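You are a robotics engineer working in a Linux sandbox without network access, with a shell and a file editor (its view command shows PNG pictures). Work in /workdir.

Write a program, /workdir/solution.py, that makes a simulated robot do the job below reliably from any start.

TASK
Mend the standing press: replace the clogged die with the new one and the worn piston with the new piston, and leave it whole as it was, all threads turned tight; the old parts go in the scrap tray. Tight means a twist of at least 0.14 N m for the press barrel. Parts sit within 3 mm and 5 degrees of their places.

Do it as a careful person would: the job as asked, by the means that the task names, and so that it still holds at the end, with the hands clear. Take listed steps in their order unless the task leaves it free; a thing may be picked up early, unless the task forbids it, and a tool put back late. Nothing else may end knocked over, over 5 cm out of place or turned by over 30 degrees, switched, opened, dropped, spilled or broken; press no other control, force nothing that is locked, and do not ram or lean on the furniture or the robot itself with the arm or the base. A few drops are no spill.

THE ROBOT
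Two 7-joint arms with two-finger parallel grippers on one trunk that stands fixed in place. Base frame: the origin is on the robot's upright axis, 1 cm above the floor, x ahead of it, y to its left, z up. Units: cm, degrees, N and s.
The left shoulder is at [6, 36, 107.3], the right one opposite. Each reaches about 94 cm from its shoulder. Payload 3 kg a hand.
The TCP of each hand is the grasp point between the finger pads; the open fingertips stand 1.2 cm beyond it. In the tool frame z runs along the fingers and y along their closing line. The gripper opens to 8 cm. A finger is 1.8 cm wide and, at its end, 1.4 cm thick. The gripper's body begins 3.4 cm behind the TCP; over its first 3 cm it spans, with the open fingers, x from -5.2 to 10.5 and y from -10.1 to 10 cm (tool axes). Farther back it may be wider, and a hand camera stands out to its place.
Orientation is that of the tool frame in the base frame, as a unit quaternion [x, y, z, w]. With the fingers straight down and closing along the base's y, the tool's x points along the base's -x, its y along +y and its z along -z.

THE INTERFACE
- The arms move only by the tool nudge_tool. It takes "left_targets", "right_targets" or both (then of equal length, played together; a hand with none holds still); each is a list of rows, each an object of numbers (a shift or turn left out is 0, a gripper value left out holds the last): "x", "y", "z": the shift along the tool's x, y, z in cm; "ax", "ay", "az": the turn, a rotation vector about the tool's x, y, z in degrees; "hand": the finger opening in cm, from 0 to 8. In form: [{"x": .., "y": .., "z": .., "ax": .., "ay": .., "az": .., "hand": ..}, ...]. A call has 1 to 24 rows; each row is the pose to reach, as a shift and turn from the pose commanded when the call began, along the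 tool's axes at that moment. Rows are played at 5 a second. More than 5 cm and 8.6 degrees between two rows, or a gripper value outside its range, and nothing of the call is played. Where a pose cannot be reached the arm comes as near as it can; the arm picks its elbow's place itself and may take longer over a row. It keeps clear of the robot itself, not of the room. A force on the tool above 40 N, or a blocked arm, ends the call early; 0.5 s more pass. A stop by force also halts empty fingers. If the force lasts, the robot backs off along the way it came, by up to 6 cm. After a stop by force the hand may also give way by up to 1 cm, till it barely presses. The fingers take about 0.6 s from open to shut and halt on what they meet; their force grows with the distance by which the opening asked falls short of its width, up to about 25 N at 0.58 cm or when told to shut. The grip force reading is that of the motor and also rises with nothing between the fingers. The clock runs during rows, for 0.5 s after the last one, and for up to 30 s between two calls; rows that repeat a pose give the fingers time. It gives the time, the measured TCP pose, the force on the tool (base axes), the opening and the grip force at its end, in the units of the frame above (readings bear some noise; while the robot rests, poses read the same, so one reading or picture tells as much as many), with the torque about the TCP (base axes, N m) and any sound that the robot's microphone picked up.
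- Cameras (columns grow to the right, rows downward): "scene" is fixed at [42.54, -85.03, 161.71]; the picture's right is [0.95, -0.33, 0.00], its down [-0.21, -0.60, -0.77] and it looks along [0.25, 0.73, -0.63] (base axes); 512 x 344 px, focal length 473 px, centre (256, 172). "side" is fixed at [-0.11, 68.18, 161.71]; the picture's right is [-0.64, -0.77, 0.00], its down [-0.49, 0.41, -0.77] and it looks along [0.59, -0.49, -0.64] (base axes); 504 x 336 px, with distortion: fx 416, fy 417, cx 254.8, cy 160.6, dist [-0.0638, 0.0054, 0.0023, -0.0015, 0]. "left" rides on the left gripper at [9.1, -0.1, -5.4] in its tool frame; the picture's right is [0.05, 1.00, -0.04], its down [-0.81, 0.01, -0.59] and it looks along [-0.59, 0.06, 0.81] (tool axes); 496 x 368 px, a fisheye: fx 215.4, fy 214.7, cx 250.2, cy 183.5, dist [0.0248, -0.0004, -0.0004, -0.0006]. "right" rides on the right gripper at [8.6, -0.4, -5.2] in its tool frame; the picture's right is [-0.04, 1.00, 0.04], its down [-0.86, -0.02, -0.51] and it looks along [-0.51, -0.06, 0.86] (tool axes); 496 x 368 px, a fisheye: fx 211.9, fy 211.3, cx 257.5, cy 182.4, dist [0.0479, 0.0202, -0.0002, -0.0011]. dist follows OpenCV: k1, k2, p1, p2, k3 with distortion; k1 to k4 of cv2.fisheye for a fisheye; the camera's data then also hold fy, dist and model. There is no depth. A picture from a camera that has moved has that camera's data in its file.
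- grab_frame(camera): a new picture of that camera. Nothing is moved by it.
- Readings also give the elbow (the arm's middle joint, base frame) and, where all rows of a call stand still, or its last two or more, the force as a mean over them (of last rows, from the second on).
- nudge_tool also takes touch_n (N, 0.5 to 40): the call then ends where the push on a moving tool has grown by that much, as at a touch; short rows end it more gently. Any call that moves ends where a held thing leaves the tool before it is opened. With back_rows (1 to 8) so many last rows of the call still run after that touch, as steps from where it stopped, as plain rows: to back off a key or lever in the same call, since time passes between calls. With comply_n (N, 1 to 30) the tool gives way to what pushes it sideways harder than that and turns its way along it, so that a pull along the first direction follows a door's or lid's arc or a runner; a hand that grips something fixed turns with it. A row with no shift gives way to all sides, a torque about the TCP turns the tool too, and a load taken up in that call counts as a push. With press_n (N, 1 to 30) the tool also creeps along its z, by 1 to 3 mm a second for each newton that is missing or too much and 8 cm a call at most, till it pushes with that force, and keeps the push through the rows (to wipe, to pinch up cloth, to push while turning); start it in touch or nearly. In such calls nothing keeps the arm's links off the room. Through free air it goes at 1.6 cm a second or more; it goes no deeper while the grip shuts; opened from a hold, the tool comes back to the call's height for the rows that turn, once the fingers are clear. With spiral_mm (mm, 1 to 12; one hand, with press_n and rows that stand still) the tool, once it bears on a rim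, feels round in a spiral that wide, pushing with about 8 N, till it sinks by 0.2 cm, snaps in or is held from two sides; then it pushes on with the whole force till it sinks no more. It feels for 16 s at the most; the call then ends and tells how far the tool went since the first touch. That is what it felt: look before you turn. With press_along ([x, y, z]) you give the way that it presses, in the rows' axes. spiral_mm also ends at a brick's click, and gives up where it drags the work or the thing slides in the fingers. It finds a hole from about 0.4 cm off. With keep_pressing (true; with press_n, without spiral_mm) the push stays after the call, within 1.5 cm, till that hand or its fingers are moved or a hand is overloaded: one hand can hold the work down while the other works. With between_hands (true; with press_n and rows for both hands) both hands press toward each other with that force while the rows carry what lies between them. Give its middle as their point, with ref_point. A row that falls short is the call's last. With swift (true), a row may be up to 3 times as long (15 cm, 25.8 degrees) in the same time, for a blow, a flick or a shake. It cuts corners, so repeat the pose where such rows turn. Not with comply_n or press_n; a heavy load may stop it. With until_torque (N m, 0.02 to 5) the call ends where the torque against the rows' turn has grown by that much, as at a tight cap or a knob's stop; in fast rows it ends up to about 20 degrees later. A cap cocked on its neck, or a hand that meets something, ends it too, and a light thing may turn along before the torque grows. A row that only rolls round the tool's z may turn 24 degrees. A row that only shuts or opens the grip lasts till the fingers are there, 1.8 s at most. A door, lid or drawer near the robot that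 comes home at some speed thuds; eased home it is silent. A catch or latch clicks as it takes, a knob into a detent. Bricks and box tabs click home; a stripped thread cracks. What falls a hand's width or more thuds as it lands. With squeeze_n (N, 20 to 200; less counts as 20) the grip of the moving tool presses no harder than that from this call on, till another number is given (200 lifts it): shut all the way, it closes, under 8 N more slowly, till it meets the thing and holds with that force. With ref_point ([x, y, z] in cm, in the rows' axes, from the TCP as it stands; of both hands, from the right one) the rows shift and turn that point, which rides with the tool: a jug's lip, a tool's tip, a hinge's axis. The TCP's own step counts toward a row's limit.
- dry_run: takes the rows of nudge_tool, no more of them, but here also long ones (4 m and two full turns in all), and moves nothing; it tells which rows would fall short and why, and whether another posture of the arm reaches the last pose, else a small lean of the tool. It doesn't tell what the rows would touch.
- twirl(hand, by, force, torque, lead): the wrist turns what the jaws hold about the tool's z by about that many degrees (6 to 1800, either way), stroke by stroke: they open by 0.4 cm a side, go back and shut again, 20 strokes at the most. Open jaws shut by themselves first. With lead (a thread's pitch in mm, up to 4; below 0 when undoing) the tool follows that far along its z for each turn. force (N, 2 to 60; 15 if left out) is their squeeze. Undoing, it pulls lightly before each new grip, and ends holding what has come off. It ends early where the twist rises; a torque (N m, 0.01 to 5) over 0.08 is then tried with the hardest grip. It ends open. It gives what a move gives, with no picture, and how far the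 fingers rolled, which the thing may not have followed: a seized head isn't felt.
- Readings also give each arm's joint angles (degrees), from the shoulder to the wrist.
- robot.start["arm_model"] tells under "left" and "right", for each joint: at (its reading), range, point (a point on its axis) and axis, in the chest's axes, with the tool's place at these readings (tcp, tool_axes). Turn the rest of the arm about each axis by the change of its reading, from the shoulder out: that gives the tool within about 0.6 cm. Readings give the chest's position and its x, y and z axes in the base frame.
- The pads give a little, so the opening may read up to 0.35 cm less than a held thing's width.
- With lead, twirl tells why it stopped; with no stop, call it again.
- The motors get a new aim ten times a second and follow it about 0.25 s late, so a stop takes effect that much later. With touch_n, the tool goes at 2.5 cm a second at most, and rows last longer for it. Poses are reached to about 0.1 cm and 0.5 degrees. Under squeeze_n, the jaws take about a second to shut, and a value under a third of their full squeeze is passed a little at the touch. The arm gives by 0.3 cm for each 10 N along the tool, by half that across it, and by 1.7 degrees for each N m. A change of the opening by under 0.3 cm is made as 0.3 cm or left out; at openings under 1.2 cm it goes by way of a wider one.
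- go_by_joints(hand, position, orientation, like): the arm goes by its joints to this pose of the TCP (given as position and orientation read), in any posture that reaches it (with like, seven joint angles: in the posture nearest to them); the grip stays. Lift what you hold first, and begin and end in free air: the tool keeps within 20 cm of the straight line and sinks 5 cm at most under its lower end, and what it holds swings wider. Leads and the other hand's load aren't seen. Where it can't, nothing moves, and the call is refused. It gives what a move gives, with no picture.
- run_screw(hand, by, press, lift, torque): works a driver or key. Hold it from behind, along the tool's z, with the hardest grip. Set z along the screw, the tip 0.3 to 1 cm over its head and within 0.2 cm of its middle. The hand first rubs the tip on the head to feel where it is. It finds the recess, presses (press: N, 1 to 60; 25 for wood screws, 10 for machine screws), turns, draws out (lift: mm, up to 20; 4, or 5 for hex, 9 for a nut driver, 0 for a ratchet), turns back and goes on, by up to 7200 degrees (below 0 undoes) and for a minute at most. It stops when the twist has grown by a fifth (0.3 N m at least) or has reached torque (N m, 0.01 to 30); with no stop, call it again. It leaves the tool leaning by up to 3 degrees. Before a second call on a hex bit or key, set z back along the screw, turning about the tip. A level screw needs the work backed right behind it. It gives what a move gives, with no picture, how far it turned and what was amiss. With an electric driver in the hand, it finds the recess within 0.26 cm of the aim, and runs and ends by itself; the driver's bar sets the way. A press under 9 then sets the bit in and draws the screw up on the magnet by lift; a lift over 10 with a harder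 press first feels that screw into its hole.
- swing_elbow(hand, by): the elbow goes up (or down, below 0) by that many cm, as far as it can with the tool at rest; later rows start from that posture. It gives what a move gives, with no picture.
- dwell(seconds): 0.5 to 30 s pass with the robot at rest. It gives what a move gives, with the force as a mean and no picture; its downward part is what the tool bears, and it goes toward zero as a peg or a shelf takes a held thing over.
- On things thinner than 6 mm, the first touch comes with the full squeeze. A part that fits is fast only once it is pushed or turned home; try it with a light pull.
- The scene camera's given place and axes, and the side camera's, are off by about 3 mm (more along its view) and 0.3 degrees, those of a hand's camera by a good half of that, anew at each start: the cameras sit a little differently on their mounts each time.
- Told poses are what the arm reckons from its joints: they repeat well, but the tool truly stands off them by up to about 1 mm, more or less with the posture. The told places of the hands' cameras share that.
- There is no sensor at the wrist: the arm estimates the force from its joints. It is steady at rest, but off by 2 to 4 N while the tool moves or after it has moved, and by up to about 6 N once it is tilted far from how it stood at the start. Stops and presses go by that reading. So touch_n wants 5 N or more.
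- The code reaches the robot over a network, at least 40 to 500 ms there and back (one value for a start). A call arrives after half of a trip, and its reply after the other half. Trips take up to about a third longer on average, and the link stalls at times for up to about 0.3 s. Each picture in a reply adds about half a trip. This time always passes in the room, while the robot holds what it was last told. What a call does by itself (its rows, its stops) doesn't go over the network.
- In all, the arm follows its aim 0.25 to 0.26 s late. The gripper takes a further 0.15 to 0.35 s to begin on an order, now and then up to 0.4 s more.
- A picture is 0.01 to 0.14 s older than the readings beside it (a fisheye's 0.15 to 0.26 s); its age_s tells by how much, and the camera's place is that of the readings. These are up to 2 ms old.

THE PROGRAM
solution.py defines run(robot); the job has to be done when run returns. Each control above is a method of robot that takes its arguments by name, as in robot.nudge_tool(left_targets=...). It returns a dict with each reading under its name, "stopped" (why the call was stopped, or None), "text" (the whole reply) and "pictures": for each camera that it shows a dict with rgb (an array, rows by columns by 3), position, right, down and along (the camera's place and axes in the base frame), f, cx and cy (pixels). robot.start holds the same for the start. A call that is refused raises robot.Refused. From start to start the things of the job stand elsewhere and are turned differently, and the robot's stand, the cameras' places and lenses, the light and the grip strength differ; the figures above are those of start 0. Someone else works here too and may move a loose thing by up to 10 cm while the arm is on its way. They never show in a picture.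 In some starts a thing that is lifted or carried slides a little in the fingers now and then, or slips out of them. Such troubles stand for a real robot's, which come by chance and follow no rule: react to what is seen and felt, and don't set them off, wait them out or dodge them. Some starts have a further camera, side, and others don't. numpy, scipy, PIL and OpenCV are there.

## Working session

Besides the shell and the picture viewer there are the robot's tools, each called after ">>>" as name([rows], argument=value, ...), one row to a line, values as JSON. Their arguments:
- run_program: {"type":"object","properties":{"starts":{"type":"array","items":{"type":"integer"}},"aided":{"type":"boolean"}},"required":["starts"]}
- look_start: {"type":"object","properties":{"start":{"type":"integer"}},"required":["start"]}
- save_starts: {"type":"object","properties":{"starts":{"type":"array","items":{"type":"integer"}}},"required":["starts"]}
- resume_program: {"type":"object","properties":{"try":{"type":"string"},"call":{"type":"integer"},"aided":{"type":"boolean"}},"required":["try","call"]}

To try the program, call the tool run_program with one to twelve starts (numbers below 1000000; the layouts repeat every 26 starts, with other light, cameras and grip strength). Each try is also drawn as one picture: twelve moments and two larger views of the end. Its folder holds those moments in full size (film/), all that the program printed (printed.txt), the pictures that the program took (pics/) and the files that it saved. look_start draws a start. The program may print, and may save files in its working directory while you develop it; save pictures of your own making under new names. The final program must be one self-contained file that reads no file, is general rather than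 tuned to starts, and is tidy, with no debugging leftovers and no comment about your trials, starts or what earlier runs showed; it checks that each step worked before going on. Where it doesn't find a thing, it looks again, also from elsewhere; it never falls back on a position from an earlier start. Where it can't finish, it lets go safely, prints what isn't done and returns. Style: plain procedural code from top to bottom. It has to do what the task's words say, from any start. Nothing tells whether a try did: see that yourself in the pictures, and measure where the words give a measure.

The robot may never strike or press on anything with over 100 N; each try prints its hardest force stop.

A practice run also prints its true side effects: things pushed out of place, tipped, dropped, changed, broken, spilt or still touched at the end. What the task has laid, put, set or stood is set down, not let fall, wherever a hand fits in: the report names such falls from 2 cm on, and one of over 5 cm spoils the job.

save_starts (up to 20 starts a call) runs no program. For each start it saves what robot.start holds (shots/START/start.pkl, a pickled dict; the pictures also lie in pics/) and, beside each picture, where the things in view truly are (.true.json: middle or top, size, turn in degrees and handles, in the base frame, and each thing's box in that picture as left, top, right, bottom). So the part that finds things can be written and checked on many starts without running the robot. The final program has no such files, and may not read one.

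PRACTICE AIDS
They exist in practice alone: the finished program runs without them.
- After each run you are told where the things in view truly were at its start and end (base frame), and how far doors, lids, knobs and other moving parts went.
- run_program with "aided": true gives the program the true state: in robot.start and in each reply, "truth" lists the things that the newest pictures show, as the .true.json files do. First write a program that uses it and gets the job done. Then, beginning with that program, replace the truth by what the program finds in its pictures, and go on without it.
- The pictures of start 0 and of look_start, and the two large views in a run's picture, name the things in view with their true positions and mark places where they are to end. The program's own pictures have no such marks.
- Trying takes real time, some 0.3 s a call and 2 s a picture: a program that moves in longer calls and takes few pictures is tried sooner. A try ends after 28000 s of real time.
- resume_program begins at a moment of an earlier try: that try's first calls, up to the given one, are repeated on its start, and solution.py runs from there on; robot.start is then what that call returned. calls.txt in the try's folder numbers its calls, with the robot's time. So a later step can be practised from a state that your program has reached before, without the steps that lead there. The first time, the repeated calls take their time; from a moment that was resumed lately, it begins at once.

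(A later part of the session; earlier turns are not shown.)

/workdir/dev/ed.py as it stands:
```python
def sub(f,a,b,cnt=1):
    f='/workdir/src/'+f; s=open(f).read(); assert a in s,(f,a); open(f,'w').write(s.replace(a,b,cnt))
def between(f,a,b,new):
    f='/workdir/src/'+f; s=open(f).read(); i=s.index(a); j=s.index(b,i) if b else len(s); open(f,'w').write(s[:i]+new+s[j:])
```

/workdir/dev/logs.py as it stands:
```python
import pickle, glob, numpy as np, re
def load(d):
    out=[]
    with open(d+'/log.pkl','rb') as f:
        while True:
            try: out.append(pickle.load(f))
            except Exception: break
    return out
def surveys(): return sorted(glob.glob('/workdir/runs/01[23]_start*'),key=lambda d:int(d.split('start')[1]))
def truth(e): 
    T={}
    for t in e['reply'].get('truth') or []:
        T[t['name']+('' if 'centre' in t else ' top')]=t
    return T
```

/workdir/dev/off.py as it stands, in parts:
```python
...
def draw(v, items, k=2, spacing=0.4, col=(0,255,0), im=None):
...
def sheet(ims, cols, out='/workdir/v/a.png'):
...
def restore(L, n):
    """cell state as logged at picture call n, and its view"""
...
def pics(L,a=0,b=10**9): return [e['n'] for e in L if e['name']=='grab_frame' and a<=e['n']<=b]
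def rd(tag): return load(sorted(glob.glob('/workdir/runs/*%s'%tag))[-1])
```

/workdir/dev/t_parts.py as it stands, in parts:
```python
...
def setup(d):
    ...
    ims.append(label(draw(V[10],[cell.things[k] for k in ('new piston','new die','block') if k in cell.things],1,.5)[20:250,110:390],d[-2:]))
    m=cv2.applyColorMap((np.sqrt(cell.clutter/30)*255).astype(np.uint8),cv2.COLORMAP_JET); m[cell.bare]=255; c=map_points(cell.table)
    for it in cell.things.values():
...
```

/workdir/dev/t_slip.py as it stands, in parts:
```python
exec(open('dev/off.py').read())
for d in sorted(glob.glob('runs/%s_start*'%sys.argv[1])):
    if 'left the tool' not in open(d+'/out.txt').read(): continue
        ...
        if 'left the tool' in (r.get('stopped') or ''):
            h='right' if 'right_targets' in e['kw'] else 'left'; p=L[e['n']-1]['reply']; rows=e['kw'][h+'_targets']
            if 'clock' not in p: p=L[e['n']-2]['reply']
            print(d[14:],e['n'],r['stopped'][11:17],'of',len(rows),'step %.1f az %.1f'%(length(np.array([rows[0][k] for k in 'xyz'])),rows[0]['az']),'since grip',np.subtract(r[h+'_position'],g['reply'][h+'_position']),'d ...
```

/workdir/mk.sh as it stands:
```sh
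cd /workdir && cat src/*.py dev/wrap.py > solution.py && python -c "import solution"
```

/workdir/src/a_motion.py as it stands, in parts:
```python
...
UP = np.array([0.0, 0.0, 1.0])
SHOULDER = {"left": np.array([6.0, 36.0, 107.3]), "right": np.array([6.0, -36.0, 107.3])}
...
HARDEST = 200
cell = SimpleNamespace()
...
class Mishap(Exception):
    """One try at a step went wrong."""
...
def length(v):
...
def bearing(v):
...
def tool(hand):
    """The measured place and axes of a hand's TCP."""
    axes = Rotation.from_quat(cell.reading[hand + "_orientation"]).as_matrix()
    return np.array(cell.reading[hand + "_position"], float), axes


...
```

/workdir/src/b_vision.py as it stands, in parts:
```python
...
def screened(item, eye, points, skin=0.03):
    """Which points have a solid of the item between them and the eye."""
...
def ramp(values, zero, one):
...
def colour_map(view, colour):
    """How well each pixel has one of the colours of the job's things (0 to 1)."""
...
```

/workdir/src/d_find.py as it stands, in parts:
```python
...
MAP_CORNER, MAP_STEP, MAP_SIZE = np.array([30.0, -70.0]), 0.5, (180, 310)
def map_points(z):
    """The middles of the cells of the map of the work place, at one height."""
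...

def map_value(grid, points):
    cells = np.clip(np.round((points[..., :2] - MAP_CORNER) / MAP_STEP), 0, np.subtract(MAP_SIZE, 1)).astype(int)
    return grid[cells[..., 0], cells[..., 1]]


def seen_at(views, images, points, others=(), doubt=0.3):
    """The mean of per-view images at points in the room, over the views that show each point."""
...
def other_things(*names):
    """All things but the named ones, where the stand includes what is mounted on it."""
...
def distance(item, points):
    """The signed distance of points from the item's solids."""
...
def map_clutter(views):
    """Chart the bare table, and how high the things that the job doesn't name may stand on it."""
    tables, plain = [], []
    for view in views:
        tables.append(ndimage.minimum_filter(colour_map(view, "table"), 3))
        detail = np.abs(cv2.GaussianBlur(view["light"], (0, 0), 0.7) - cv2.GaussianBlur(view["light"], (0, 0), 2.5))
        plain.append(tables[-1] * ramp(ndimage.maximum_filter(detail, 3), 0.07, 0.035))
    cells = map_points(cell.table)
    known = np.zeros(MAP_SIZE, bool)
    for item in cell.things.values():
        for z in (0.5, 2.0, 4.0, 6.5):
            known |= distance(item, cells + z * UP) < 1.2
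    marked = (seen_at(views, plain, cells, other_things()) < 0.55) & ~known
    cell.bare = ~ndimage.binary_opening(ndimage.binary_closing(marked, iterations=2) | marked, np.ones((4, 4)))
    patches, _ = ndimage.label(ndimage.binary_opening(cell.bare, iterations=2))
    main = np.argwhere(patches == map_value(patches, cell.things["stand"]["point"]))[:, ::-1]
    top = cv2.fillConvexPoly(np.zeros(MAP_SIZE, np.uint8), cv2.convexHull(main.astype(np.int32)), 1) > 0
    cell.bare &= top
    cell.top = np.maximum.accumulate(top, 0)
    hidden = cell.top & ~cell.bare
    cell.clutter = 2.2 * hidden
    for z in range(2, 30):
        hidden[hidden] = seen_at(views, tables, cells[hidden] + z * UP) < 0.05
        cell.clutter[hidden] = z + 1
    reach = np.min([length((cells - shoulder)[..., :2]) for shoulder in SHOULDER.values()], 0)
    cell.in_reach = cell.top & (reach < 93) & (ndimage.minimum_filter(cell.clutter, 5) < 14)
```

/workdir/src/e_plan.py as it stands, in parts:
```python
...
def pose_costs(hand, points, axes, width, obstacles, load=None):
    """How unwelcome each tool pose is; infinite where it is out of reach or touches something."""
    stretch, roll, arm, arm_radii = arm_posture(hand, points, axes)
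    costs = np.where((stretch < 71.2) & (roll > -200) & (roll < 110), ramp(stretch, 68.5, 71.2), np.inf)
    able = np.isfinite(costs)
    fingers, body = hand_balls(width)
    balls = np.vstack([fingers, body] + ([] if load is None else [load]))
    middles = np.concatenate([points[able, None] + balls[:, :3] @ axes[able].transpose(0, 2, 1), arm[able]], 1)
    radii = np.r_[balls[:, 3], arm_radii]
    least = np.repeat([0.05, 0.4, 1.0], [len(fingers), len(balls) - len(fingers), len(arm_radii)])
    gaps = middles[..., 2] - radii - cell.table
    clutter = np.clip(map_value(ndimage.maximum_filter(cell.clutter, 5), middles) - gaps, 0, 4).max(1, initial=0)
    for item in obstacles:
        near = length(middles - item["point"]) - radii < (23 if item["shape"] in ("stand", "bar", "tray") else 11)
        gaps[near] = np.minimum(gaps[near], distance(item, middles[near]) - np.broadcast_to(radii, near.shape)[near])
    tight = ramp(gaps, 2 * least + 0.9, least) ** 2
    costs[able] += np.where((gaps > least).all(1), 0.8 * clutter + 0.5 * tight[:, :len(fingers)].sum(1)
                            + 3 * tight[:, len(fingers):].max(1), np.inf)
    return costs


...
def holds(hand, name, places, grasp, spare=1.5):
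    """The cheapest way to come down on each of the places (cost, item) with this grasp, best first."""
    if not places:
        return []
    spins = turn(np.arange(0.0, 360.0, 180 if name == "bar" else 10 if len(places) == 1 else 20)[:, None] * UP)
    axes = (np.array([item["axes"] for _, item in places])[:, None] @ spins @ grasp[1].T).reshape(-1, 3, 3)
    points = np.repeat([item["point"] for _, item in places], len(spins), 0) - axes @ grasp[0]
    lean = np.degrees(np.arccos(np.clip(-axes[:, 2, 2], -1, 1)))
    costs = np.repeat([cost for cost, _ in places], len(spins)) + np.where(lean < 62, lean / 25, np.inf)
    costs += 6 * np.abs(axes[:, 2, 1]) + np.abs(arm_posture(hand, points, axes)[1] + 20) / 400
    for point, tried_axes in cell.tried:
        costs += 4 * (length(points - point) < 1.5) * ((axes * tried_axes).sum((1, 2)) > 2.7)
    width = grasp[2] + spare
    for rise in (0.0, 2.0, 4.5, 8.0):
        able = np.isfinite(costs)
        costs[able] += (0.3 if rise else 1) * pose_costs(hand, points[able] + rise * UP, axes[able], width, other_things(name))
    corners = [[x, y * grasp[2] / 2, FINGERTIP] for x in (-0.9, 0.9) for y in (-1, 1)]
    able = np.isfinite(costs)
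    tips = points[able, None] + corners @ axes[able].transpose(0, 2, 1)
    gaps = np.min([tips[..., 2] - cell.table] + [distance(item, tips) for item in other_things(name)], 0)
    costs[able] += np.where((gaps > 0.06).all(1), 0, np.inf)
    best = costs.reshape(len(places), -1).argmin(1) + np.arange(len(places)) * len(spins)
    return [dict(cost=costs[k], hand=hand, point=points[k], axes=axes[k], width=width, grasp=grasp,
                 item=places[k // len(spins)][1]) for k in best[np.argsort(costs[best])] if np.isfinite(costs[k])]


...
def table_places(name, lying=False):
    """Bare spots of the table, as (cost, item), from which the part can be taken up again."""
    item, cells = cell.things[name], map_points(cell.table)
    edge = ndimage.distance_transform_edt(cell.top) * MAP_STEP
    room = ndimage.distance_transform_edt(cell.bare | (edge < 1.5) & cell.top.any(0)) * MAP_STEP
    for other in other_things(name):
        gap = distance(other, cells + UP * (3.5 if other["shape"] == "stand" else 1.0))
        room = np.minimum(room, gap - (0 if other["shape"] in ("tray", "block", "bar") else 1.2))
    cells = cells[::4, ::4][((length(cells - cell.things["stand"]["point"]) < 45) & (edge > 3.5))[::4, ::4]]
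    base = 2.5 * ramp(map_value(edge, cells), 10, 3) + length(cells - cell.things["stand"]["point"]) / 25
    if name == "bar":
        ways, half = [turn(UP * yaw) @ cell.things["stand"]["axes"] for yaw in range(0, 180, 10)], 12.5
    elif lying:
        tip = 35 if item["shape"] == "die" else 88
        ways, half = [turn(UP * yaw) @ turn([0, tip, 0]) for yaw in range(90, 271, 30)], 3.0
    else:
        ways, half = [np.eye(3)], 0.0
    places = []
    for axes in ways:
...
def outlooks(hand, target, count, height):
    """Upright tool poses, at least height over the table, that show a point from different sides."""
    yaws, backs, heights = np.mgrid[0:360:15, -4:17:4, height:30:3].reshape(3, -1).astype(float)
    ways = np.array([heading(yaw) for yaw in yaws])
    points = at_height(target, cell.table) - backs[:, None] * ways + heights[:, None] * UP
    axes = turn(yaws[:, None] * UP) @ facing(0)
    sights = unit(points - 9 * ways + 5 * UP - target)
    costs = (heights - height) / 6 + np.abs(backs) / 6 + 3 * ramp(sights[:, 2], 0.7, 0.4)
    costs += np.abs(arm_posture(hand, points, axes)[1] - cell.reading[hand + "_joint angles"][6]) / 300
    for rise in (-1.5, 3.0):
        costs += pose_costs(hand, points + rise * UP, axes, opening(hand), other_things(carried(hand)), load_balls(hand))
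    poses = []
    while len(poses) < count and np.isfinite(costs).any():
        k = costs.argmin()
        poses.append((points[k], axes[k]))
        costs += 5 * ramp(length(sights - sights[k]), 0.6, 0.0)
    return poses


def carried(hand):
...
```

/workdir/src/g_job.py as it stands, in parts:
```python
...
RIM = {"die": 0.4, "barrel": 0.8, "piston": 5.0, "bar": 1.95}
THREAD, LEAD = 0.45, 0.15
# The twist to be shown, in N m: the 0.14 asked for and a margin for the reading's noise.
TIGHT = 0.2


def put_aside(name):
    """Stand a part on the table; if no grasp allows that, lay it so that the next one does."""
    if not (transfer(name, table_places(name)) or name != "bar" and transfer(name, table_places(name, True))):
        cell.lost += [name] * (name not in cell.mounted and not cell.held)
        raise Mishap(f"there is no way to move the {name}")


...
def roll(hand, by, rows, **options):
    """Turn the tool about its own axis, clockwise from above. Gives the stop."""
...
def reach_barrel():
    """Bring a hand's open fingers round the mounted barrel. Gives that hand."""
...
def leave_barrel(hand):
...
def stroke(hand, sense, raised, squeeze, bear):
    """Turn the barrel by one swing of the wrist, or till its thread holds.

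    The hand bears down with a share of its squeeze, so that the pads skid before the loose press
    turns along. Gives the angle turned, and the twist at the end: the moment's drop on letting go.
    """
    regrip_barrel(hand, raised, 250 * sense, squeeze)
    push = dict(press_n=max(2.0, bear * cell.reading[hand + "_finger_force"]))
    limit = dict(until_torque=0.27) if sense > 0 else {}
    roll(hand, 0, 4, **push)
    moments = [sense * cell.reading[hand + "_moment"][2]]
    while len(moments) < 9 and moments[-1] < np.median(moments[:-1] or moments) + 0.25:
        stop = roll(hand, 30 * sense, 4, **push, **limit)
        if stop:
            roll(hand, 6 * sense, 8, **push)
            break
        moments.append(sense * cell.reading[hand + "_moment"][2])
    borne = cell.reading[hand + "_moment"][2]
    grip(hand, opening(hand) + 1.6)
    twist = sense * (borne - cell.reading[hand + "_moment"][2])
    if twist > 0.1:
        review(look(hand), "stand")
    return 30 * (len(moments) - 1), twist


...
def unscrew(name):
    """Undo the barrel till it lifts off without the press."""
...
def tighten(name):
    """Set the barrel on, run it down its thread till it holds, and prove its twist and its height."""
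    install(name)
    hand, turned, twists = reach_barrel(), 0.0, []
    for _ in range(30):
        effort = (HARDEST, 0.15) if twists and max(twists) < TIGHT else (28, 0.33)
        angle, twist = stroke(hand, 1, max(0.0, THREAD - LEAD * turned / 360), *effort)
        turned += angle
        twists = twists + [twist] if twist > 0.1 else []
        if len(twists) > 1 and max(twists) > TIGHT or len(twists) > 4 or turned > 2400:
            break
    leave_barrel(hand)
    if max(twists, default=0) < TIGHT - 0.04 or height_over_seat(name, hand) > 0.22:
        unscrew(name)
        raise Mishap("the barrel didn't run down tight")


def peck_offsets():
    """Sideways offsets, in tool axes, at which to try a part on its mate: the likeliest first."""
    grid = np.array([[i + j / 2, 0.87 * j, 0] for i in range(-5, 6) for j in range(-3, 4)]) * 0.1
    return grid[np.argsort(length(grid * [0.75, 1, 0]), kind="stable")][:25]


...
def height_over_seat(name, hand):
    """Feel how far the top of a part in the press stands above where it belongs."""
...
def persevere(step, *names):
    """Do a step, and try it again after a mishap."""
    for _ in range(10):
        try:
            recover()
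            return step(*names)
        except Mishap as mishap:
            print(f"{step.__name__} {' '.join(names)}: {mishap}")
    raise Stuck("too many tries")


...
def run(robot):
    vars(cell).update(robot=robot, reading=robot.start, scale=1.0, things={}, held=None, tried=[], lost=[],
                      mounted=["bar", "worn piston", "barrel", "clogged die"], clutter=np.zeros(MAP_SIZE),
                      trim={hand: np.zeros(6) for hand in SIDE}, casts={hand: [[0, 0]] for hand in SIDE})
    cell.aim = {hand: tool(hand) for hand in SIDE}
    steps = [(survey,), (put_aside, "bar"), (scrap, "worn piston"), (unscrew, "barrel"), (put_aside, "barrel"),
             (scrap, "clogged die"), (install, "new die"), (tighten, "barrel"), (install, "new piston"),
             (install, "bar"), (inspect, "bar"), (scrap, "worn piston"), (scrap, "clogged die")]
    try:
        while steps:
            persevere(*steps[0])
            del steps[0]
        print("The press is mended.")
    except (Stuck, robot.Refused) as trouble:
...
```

View /workdir/v/a.png

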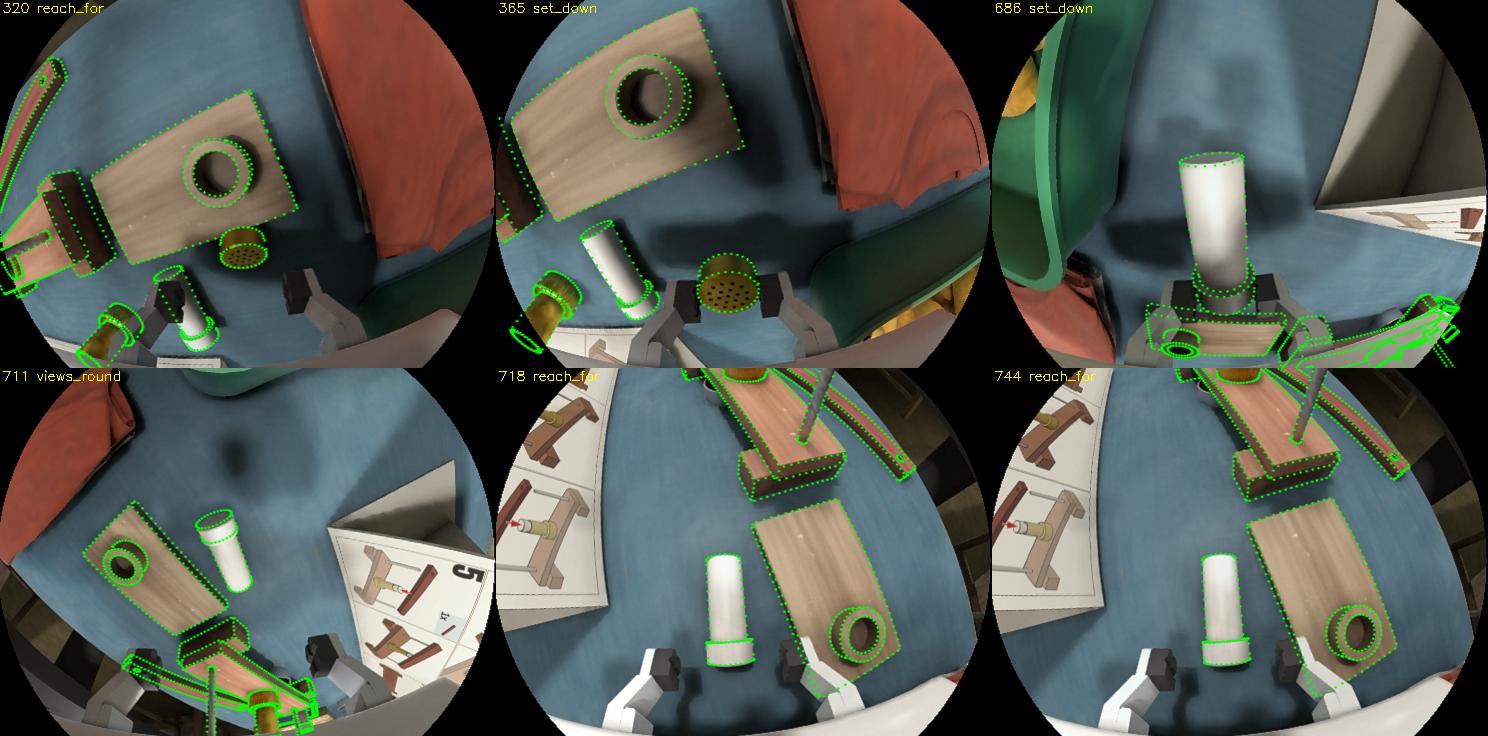

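```bash
cd /workdir && cat > dev/t_map.py <<'E'
exec(open('dev/off.py').read())
def survey_views(L):
    N=[n for n in pics(L) if 'survey' in L[n]['stack'] and 'views_round' not in L[n]['stack']]
    V=[restore(L,n) for n in N]; restore(L,pics(L,N[-1]+1)[0]); return V[-13:]
def show_map(k=2):
    m=cv2.applyColorMap((np.sqrt(np.minimum(cell.clutter,30)/30)*255).astype(np.uint8),cv2.COLORMAP_JET); m[cell.bare]=255; c=map_points(cell.table)
    for it in cell.things.values():
        for z in (.3,1,1.8,4): m[distance(it,c+z*UP)<0]=(0,0,0)
    return cv2.resize(m[20:160][::-1,::-1],None,fx=k,fy=k,interpolation=0)
def ortho(V,k=2,z=0):
    c=map_points(cell.table+z); o=np.dstack([seen_at(V,[v['rgb'][...,j] for v in V],c,other_things(),.01) for j in (2,1,0)])
    return cv2.resize(o.clip(0,255).astype(np.uint8)[20:160][::-1,::-1],None,fx=k,fy=k)
if __name__=='__main__':
    L=rd(sys.argv[1]); V=survey_views(L)
    ims=[show_map(1.6),ortho(V,1.6),np.zeros((5,5))]
    ims+=[draw(V[k],[],1) for k in (5,6,7)]+[colour_map(V[k],'table') for k in (5,6,7)]
    sheet(ims,3)
E
python dev/t_map.py 017_start20
```

```text
(no output)
```

View /workdir/v/a.png

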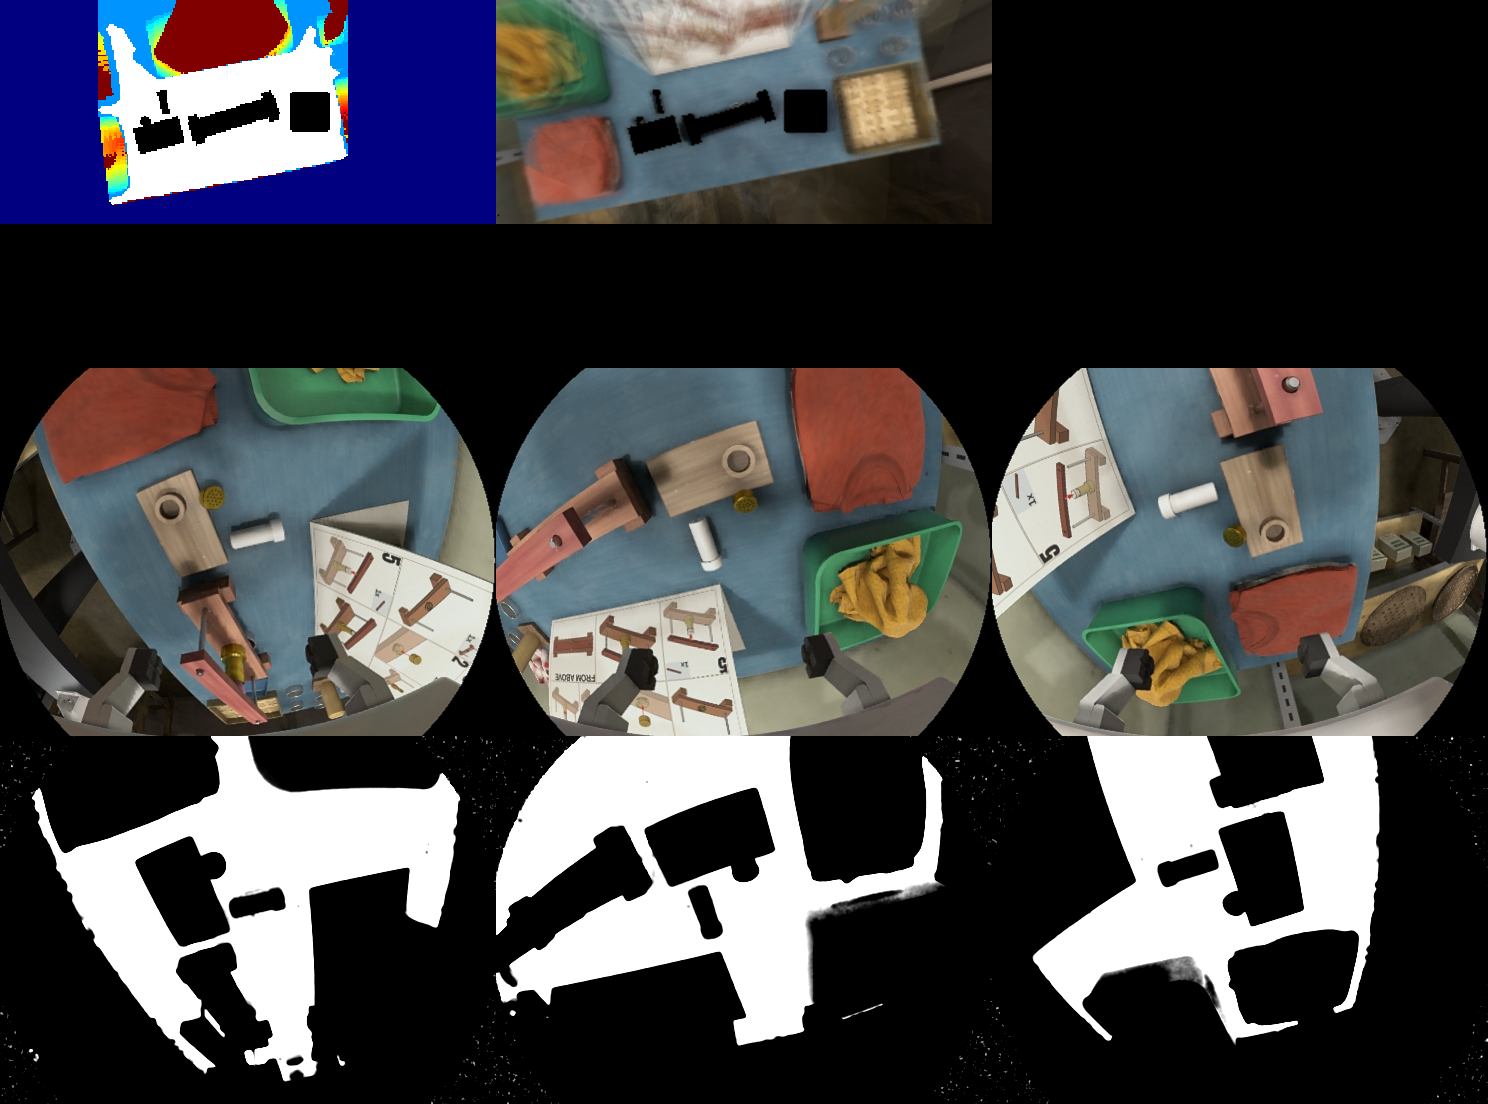

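```bash
cd /workdir && cat > dev/t_mate.py <<'E'
exec(open('dev/off.py').read())
for d in sorted(glob.glob('runs/%s_start*'%sys.argv[1])):
    L=load(d); out=[]; first=None; T={}
    for e in L:
        s=e['stack']; r=e['reply']; T.update(truth(e))
        if 'mate' not in s: first=None; continue
        h='right' if 'right_targets' in e['kw'] else 'left'
        if 'lower' in s and first is None: first=L[e['n']-1]['reply'][h+'_position']
        if 'lower' in s and 'lower' not in L[e['n']-1]['stack']: last=L[e['n']-1]['reply'][h+'_position']
        if s[-2:]==['release','grip'] and 'release' not in L[e['n']-1]['stack']:
            A=Rotation.from_quat(r[h+'_orientation']).as_matrix(); out.append('%s y%.0f'%((np.subtract(last,first)@A)[:2],bearing(-A[:,0])))
    c=L[pics(L)[-1]]['cell']; print(d[14:],*out,'trim',c['trim']['left'])
E
python dev/t_mate.py 017 | sed 's/  */ /g'; python dev/show.py 017_start20 k4 r250 396 437 469 
```

```text
10 [0. 0.] y-35 [0. 0.] y-35 [0. 0.] y-35 [0. 0.] y-85 trim [ 0.06 -0.32 -0.24 -0.05 0.26 -0.09]
11 [0. 0.] y-43 [0. 0.] y-43 [0. 0.] y-43 [0. 0.] y-83 trim [ 0.21 -0.05 -0.14 -0.03 0.26 -0.11]
17 [0. 0.] y-34 [0. 0.] y-34 [0. 0.] y-35 [0. 0.] y-73 trim [ 0.21 0.01 -0.12 -0.08 -0.18 -0.02]
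2 [0. 0.] y-37 [0. 0.] y-37 [0. 0.] y-37 [0. 0.] y-68 trim [-0.07 -0.11 -0.31 0.1 -0.07 0.19]
20 [-0.11 0.02] y-43 [-0.16 -0.13] y-43 trim [ 0.02 -0.21 0.09 -0.05 0.22 0.17]
22 [-0.2 0.02] y-51 [0. 0.] y-52 [0. 0.] y-51 [0. 0.] y88 trim [-0. 0.05 0.06 0.03 0.17 0.16]
3 [0. 0.] y-49 [0. 0.] y-49 [0. 0.] y-50 [0. 0.] y-90 trim [ 0.02 -0.32 0.11 -0.15 0.16 -0.09]
4 [0. 0.] y-36 [0. 0.] y-36 [0. 0.] y-37 [0. 0.] y-96 trim [-0.28 -0.12 0.03 0.17 0.26 -0.05]
6 [0. 0.] y-45 [0. 0.] y-45 [0. 0.] y-45 [0. 0.] y-75 trim [-0.01 -0.05 0.14 -0.34 0.27 -0.07]
8 [-0.09 -0.08] y-35 [0. 0.] y-35 [0. 0.] y-35 [0. 0.] y-86 trim [ 0.13 -0.21 -0.09 0.1 0.21 0.1 ]
```

View /workdir/v/a.png

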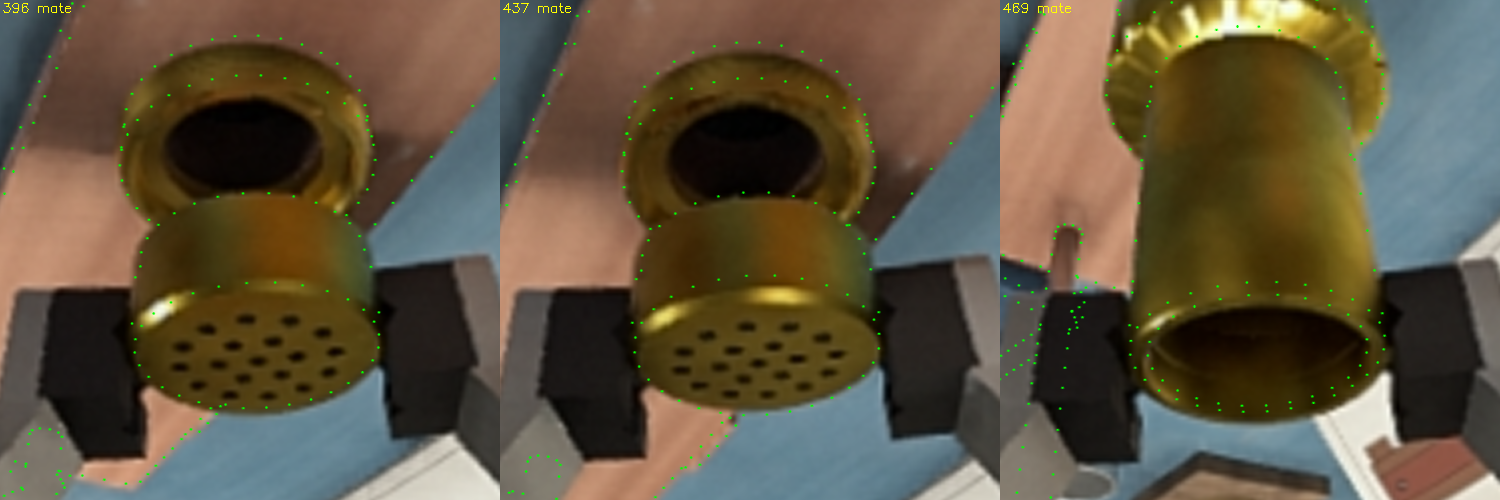

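```bash
cd /workdir && python - <<'E'
exec(open('/workdir/dev/ed.py').read())
between('d_find.py','    top = cv2.fillConvexPoly(np.zeros(MAP_SIZE',None,'''    hull = cv2.convexHull(main.astype(np.int32))
    top = cv2.fillConvexPoly(np.zeros(MAP_SIZE, np.uint8), hull, 1) > 0
    cell.bare &= top
    cell.top = np.maximum.accumulate(top, 0)
    # Behind the table's front edge, a place counts as filled up to where some view shows the table through it.
    columns = np.flatnonzero(top.any(0))
    rows = top.argmax(0)[columns]
    slope = np.median(rows[30:] - rows[:-30]) / 30
    front = slope * np.arange(MAP_SIZE[1]) + np.median(rows - slope * columns)
    hidden = (np.arange(MAP_SIZE[0])[:, None] > front + 4) & ~cell.bare
    heights = 2.2 * hidden
    for z in range(2, 28):
        hidden[hidden] = seen_at(views, tables, cells[hidden] + z * UP) < 0.05
        heights[hidden] = z + 1
    cell.clutter = np.array([cv2.dilate(heights, cv2.getStructuringElement(cv2.MORPH_ELLIPSE, (4 * radius + 1,) * 2))
                             for radius in range(7)])
    reach = np.min([length((cells - shoulder)[..., :2]) for shoulder in SHOULDER.values()], 0)
    cell.in_reach = cell.top & (reach < 93) & (ndimage.minimum_filter(heights, 5) < 14)
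''')
sub('d_find.py','''def map_value(grid, points):
    cells = np.clip(np.round((points[..., :2] - MAP_CORNER) / MAP_STEP), 0, np.subtract(MAP_SIZE, 1)).astype(int)
    return grid[cells[..., 0], cells[..., 1]]''','''def map_value(grid, points, *layer):
    cells = np.clip(np.round((points[..., :2] - MAP_CORNER) / MAP_STEP), 0, np.subtract(MAP_SIZE, 1)).astype(int)
    return grid[(*layer, cells[..., 0], cells[..., 1])]''')
sub('e_plan.py','''    clutter = np.clip(map_value(ndimage.maximum_filter(cell.clutter, 5), middles) - gaps, 0, 4).max(1, initial=0)
''','''    clutter = sum(np.clip(map_value(cell.clutter, middles, np.round(share * radii).astype(int)) - gaps, 0, 4).max(1, initial=0)
                  for share in (0.0, 0.5, 1.0))
''')
sub('e_plan.py','0.8 * clutter + 0.5','0.6 * clutter + 0.5')
sub('g_job.py','clutter=np.zeros(MAP_SIZE)','clutter=np.zeros((7, *MAP_SIZE))')
sub('e_plan.py','''    for point, tried_axes in cell.tried:
        costs += 4 * (length(points - point) < 1.5) * ((axes * tried_axes).sum((1, 2)) > 2.7)''','''    tries = sum((length(points - point) < 1.5) & ((axes * tried).sum((1, 2)) > 2.7) for point, tried in cell.tried)
    costs += np.where(tries < 2, 4 * tries, np.inf)''')
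for f in ('dev/t_map.py','dev/t_plan.py','dev/t_parts.py'):
    s=open(f).read().replace('cell.clutter,30','cell.clutter[0],30').replace('cell.clutter/30','cell.clutter[0]/30'); open(f,'w').write(s)
E
cat dev/t_remap.py; cat > dev/t_remap.py <<'E'
__name__='x'; exec(open('dev/t_parts.py').read())
for d in surveys():
    L,T,V=setup(d); f='/workdir/dev/cell%s.pkl'%d[-2:]
    cell.__dict__.update(pickle.load(open(f,'rb'))); map_clutter(V[2:4]+V[5:12]); pickle.dump(cell.__dict__,open(f,'wb'))
E
python dev/t_remap.py; timeout 500 python dev/t_plan.py | sed 's/| L0([0-9.]*) L0([0-9.]*)/ok/g'
```

```text
exec(open('dev/off.py').read())
for d in surveys():
    L=load(d); T=reset(L); V=views_of(L,range(12)); f='dev/cell%s.pkl'%d[-2:]; cell.__dict__.update(pickle.load(open(f,'rb')))
    map_clutter(V[2:4]+V[5:12]); pickle.dump(cell.__dict__,open(f,'wb'))
26 bar L0>0(3.9) worn p L0>0(0.6) barrel L0>0(0.6) clogge R0>0(1.1) ok ok ok ok 8s
27 bar L0>0(4.0) worn p R0>0(1.3) barrel L0>0(1.9) clogge R0>0(1.3) new di L10>10(7.5) ok ok ok ok 7s
28 bar L0>0(3.0) worn p R20>20(3.4) barrel L0>0(0.3) clogge R0>24(1.5) ok ok new pi NONE new pi L3>2(3.3) new pi L48>40(5.1) ok ok 8s
29 bar L0>0(3.5) worn p R0>0(1.2) barrel L0>0(0.5) clogge R0>0(1.2) ok ok ok ok 7s
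30 bar L0>0(3.7) worn p R10>10(1.9) barrel L0>0(0.3) clogge R0>0(2.5) new di L10>10(10.0) ok ok new pi NONE new pi L14>12(7.3) new pi R48>40(5.7) ok ok 9s
31 bar L0>0(5.8) worn p R0>0(0.7) barrel L0>0(1.1) clogge R0>12(1.1) ok ok ok ok 6s
32 bar L0>0(3.5) worn p R0>0(1.3) barrel L0>0(0.3) clogge R0>0(1.3) ok ok ok ok 7s
33 bar L0>0(6.2) worn p R0>0(1.8) barrel L0>0(0.8) clogge R0>0(2.2) ok ok ok ok 6s
34 bar L0>0(3.3) worn p L20>20(3.0) barrel L0>0(0.7) clogge L0>24(13.9) ok ok ok ok 7s
35 bar L0>0(6.2) worn p R0>0(1.0) barrel L0>0(1.0) clogge R0>0(1.9) new di L10>10(19.5) ok ok new pi L20>20(2.7) ok ok 7s
36 bar L0>0(3.6) worn p L20>20(2.6) barrel L0>0(0.7) clogge L0>24(3.1) ok ok new pi NONE new pi L2>2(3.1) new pi L48>40(4.8) ok ok 8s
37 bar L0>0(5.5) worn p R30>30(8.5) barrel L0>0(0.5) clogge R0>24(6.7) ok ok ok ok 5s
38 bar L0>0(3.1) worn p R0>0(2.1) barrel L0>0(0.6) clogge R0>0(2.1) new di L10>10(6.4) ok ok ok ok 7s
39 bar R0>0(5.0) worn p R0>0(1.3) barrel L0>0(0.3) clogge R0>0(3.2) ok ok ok ok 6s
41 bar L0>0(4.2) worn p R0>0(1.0) barrel L0>0(0.6) clogge R0>0(1.4) ok ok ok ok 7s
42 bar L0>0(3.9) worn p R0>0(1.2) barrel L0>0(0.8) clogge R0>0(1.2) ok ok ok ok 6s
43 bar L0>0(6.5) worn p R20>20(4.1) barrel L0>0(0.6) clogge NONE clogge L0>0(2.7) clogge R0>24(2.8) ok ok new pi NONE new pi L4>2(4.2) new pi L48>40(4.5) ok ok 8s
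44 bar L0>0(3.0) worn p R10>10(2.0) barrel L0>0(0.5) clogge R0>12(1.5) ok ok ok ok 7s
45 bar L0>0(5.6) worn p R0>0(1.0) barrel L0>0(0.6) clogge R0>0(1.6) ok ok ok ok 7s
46 bar L0>0(3.2) worn p L10>10(3.6) barrel L0>0(0.4) clogge NONE clogge L0>0(1.8) clogge R0>0(3.5) new di L28>0(4.0) ok ok new pi NONE new pi L7>8(3.6) new pi L48>40(4.7) ok ok 10s
47 bar L0>0(2.7) worn p L0>0(0.8) barrel L0>0(0.5) clogge NONE clogge L0>0(2.0) clogge R10>2(1.5) ok ok ok ok 8s
48 bar R0>0(11.1) worn p R0>0(2.2) barrel L0>0(1.2) clogge R0>0(2.2) new di L20>20(6.0) ok ok new pi NONE new pi L3>2(3.8) new pi L48>40(5.0) ok bar R0>0(8.7) ok 8s
49 bar L0>0(2.8) worn p R0>0(1.9) barrel L0>0(0.3) clogge L0>24(2.9) ok ok ok ok 6s
51 bar L0>0(3.0) worn p L10>10(2.5) barrel L0>0(0.7) clogge L0>0(1.7) ok ok ok ok 7s
```

View /workdir/v/a.png

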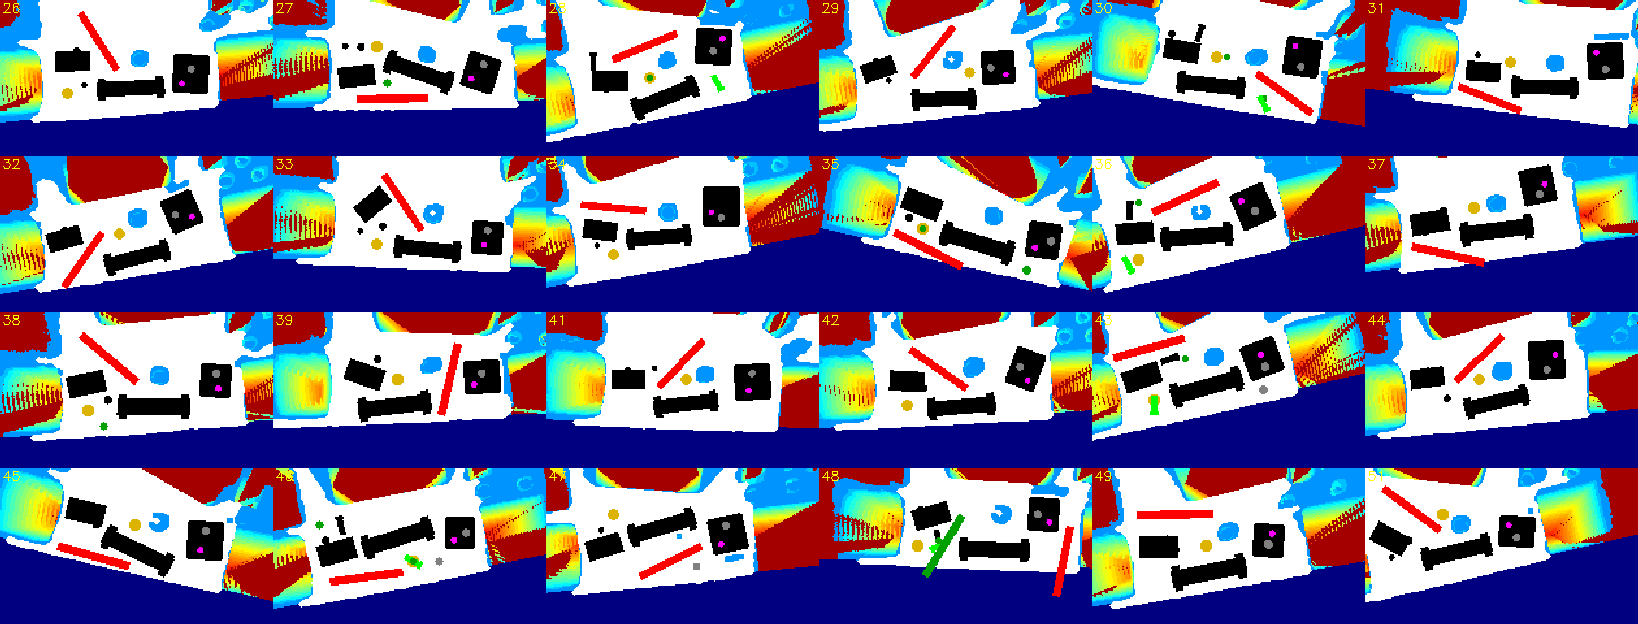

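```bash
cd /workdir && for s in 11 22 4; do grep -B3 -A3 "not seen in place" runs/017_start$s/out.txt | cut -c1-100 | sed 's/  */ /g'; echo; done; python dev/calls.py 017_start6 455-500 "press barrel" | grep stroke | cut -c1-150 | sed 's/, / /g'
```

```text
613 refit worn piston [-0.01 0.02 -0. ] t0.0 0.73
614 == scrap clogged die t1017
620 refit clogged die [-0.1 0.07 -0. ] t0.0 0.38
scrap clogged die: not seen in place: clogged die
621 == seek clogged die t1031
629 locate clogged die -> [84.72 -5.71 74.42] t0 0.76
641 locate clogged die -> [84.71 -5.69 74.42] t0 0.80
642 == scrap clogged die t1058
644 refit clogged die [0. 0. 0.] t0.0 0.00
scrap clogged die: not seen in place: clogged die
645 == seek clogged die t1063
653 locate clogged die -> [84.7 -5.7 74.42] t0 0.81
665 locate clogged die -> [84.69 -5.69 74.42] t0 0.78

361 refit barrel [ 0.26 -0.06 0. ] t0.0 0.03
361 refit block [ 0.02 -0.02 -0. ] t0.0 0.82
361 refit new piston [-0. -0.02 0. ] t88.4 0.75
tighten barrel: not seen in place: barrel
362 == seek barrel t594
376 locate barrel -> [67.96 24.62 76.67] t0 0.81
389 locate barrel -> [68.02 24.57 76.67] t0 0.81

437 == install new die t788
437 == pick new die left lean0 c0.6 t788
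442 refit new die [ 0.33 -0.16 0. ] t0.0 0.00
install new die: not seen in place: new die
443 == seek new die t798
453 locate new die -> [57.49 -8.66 74.06] t0 0.82
464 locate new die -> [57.6 -8.65 74.06] t0 0.83

455 stroke 4 az0 [61.05 7.33 84.68] q77 [-3.8 0.3 9.8] -0.11 w 2.95  [61.0 7.3 81.1] y106.0 t0
456 stroke 4 az30 [61.04 7.32 84.49] q65 [0.6 -1.0 -1.9] -0.03 w 2.92 ped in row 3 [61.0 7.3 81.1] y109.0 t0
457 stroke 8 az6 [61.07 7.3 84.36] q60 [-3.9 -0.4 9.0] 0.07 w 2.88  [61.0 7.3 81.1] y107.0 t0
458 stroke 2 az0 [61.07 7.31 84.35] q60 [0.1 -2.0 -1.5] 0.02 w 4.46  [61.0 7.3 81.1] y107.0 t0
463 stroke 4 az0 [60.99 7.33 84.62] q77 [-3.2 0.8 9.1] -0.11 w 2.95  [61.0 7.3 81.1] y107.0 t0
464 stroke 4 az30 [60.98 7.31 84.34] q58 [0.5 -1.7 -1.8] 0.08 w 2.88 ped in row 4 [61.0 7.3 81.1] y106.0 t0
465 stroke 8 az6 [61.01 7.33 84.2] q53 [-4.1 -0.5 9.5] 0.39 w 2.92  [61.0 7.3 81.1] y106.0 t0
466 stroke 2 az0 [61.01 7.33 84.2] q53 [0.4 -1.8 -1.1] 0.15 w 4.54  [61.0 7.3 81.1] y106.0 t0
473 stroke 4 az0 [60.97 7.29 84.63] q77 [-4.2 0.6 8.9] 0.02 w 2.95  [61.0 7.3 81.1] y106.0 t0
474 stroke 4 az30 [61.03 7.3 84.35] q57 [0.7 -2.2 -0.8] 0.12 w 2.88 ped in row 4 [61.0 7.3 81.1] y106.0 t0
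475 stroke 8 az6 [61.08 7.32 84.35] q52 [-2.6 -2.1 7.5] 0.29 w 2.92  [61.0 7.3 81.1] y106.0 t0
476 stroke 2 az0 [61.08 7.32 84.34] q52 [0.4 -3.3 -0.9] -0.01 w 4.54  [61.0 7.3 81.1] y106.0 t0
```

```bash
cd /workdir && python - <<'E'
exec(open('/workdir/dev/ed.py').read())
sub('g_job.py','roll(hand, 6 * sense, 8, **push)','roll(hand, 12 * sense, 10, **push)')
between('g_job.py','    hand, turned, twists = reach_barrel()','def peck_offsets','''    hand, turned, holds_fast, tight = reach_barrel(), 0.0, 0, False
    for _ in range(30):
        effort = (HARDEST, 0.15) if holds_fast > 1 else (28, 0.33)
        angle, twist = stroke(hand, 1, max(0.0, THREAD - LEAD * turned / 360), *effort)
        turned, holds_fast = turned + angle, holds_fast + (twist > 0.1)
        tight = twist > TIGHT + (0.08 if holds_fast < 5 else 0.04)
        if tight or holds_fast > 7 or turned > 2400:
            break
    leave_barrel(hand)
    if not tight or height_over_seat(name, hand) > 0.22:
        unscrew(name)
        raise Mishap("the barrel didn't run down tight")


''')
between('g_job.py','THREAD, LEAD = 0.45','def put_aside','''THREAD, LEAD = 0.45, 0.15
TIGHT = 0.14


''')
sub('g_job.py','''    for _ in range(10):
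        try:''','''    for _ in range(25):
        try:''')
sub('e_plan.py','''    for rise in (-1.5, 3.0):
''','''    for item in other_things(carried(hand)):
        if distance(item, target[None]) > 1.5:
            costs += 4 * screened(item, target, target + 15 * sights, -1.0)
    for rise in (-1.5, 3.0):
''')
sub('e_plan.py','''    base = 2.5 * ramp(map_value(edge, cells), 10, 3) + length(cells - cell.things["stand"]["point"]) / 25
''','''    base = 2.5 * ramp(map_value(edge, cells), 10 if name == "bar" else 16, 3) + length(cells - cell.things["stand"]["point"]) / 25
    if name == "barrel" and "new die" not in cell.mounted:
        base += 3 * ramp(length(cells - cell.things["new die"]["point"]), 14, 7)
''')
E
cat > dev/sum.sh <<'E'
for d in runs/$1_start*; do echo "== ${d#*start}: twists $(grep stroke $d/out.txt | awk '$6>0.1{printf "%s@%s ",$6,$1} $5<240&&$6<=0.1{n++} END{printf "false%d",n}') feel $(grep ' feel ' $d/out.txt | awk '{printf "%s ",$NF}') pecks $(awk '/== mate/{if(m)printf "%d ",c; m=1;c=0;on=1} /== (install|inspect|pick|seek|put)|stroke| feel /{on=0} / lower /{if(on)c++} END{printf "%d",c}' $d/out.txt) bumps $(awk '/== /{on=/set_down/} / lower /{if(on&&($5>0.45||$5<-0.45))printf "%s@%s ",$5,$1}' $d/out.txt)"; awk '/^[0-9]/{n=$1;next} !/is mended/{sub(/\(stopped in row [0-9]* \((left|right) hand\):/,"("); print "  ",n,substr($0,1,105)}' $d/out.txt | head -12; grep "SOUND" $d/out.txt | cut -c1-100; done
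E
python dev/t_plan.py 27 35 38 48 30| sed 's/| L0([0-9.]*) L0([0-9.]*)/ok/g'; sh mk.sh
```

```text
27 bar L0>0(4.0) worn p R0>0(1.3) barrel L0>0(2.1) clogge R0>0(1.3) ok ok ok ok 6s
30 bar L0>0(3.7) worn p R10>10(1.9) barrel L0>0(0.3) clogge R0>0(2.5) new di L10>10(10.3) ok ok new pi NONE new pi L14>12(7.5) new pi R48>40(5.7) ok ok 8s
35 bar L0>0(6.2) worn p R0>0(1.0) barrel L0>0(1.2) clogge R0>0(1.9) ok ok new pi L20>20(3.1) ok ok 6s
38 bar L0>0(3.1) worn p R0>0(2.1) barrel L0>0(0.9) clogge R0>0(2.1) new di L10>10(5.7) ok ok ok ok 6s
48 bar R0>0(11.1) worn p R0>0(2.2) barrel L0>0(1.8) clogge R0>0(2.2) new di L20>20(6.1) ok ok new pi NONE new pi L3>2(4.4) new pi L48>40(5.4) ok bar R0>0(8.7) ok 8s
```

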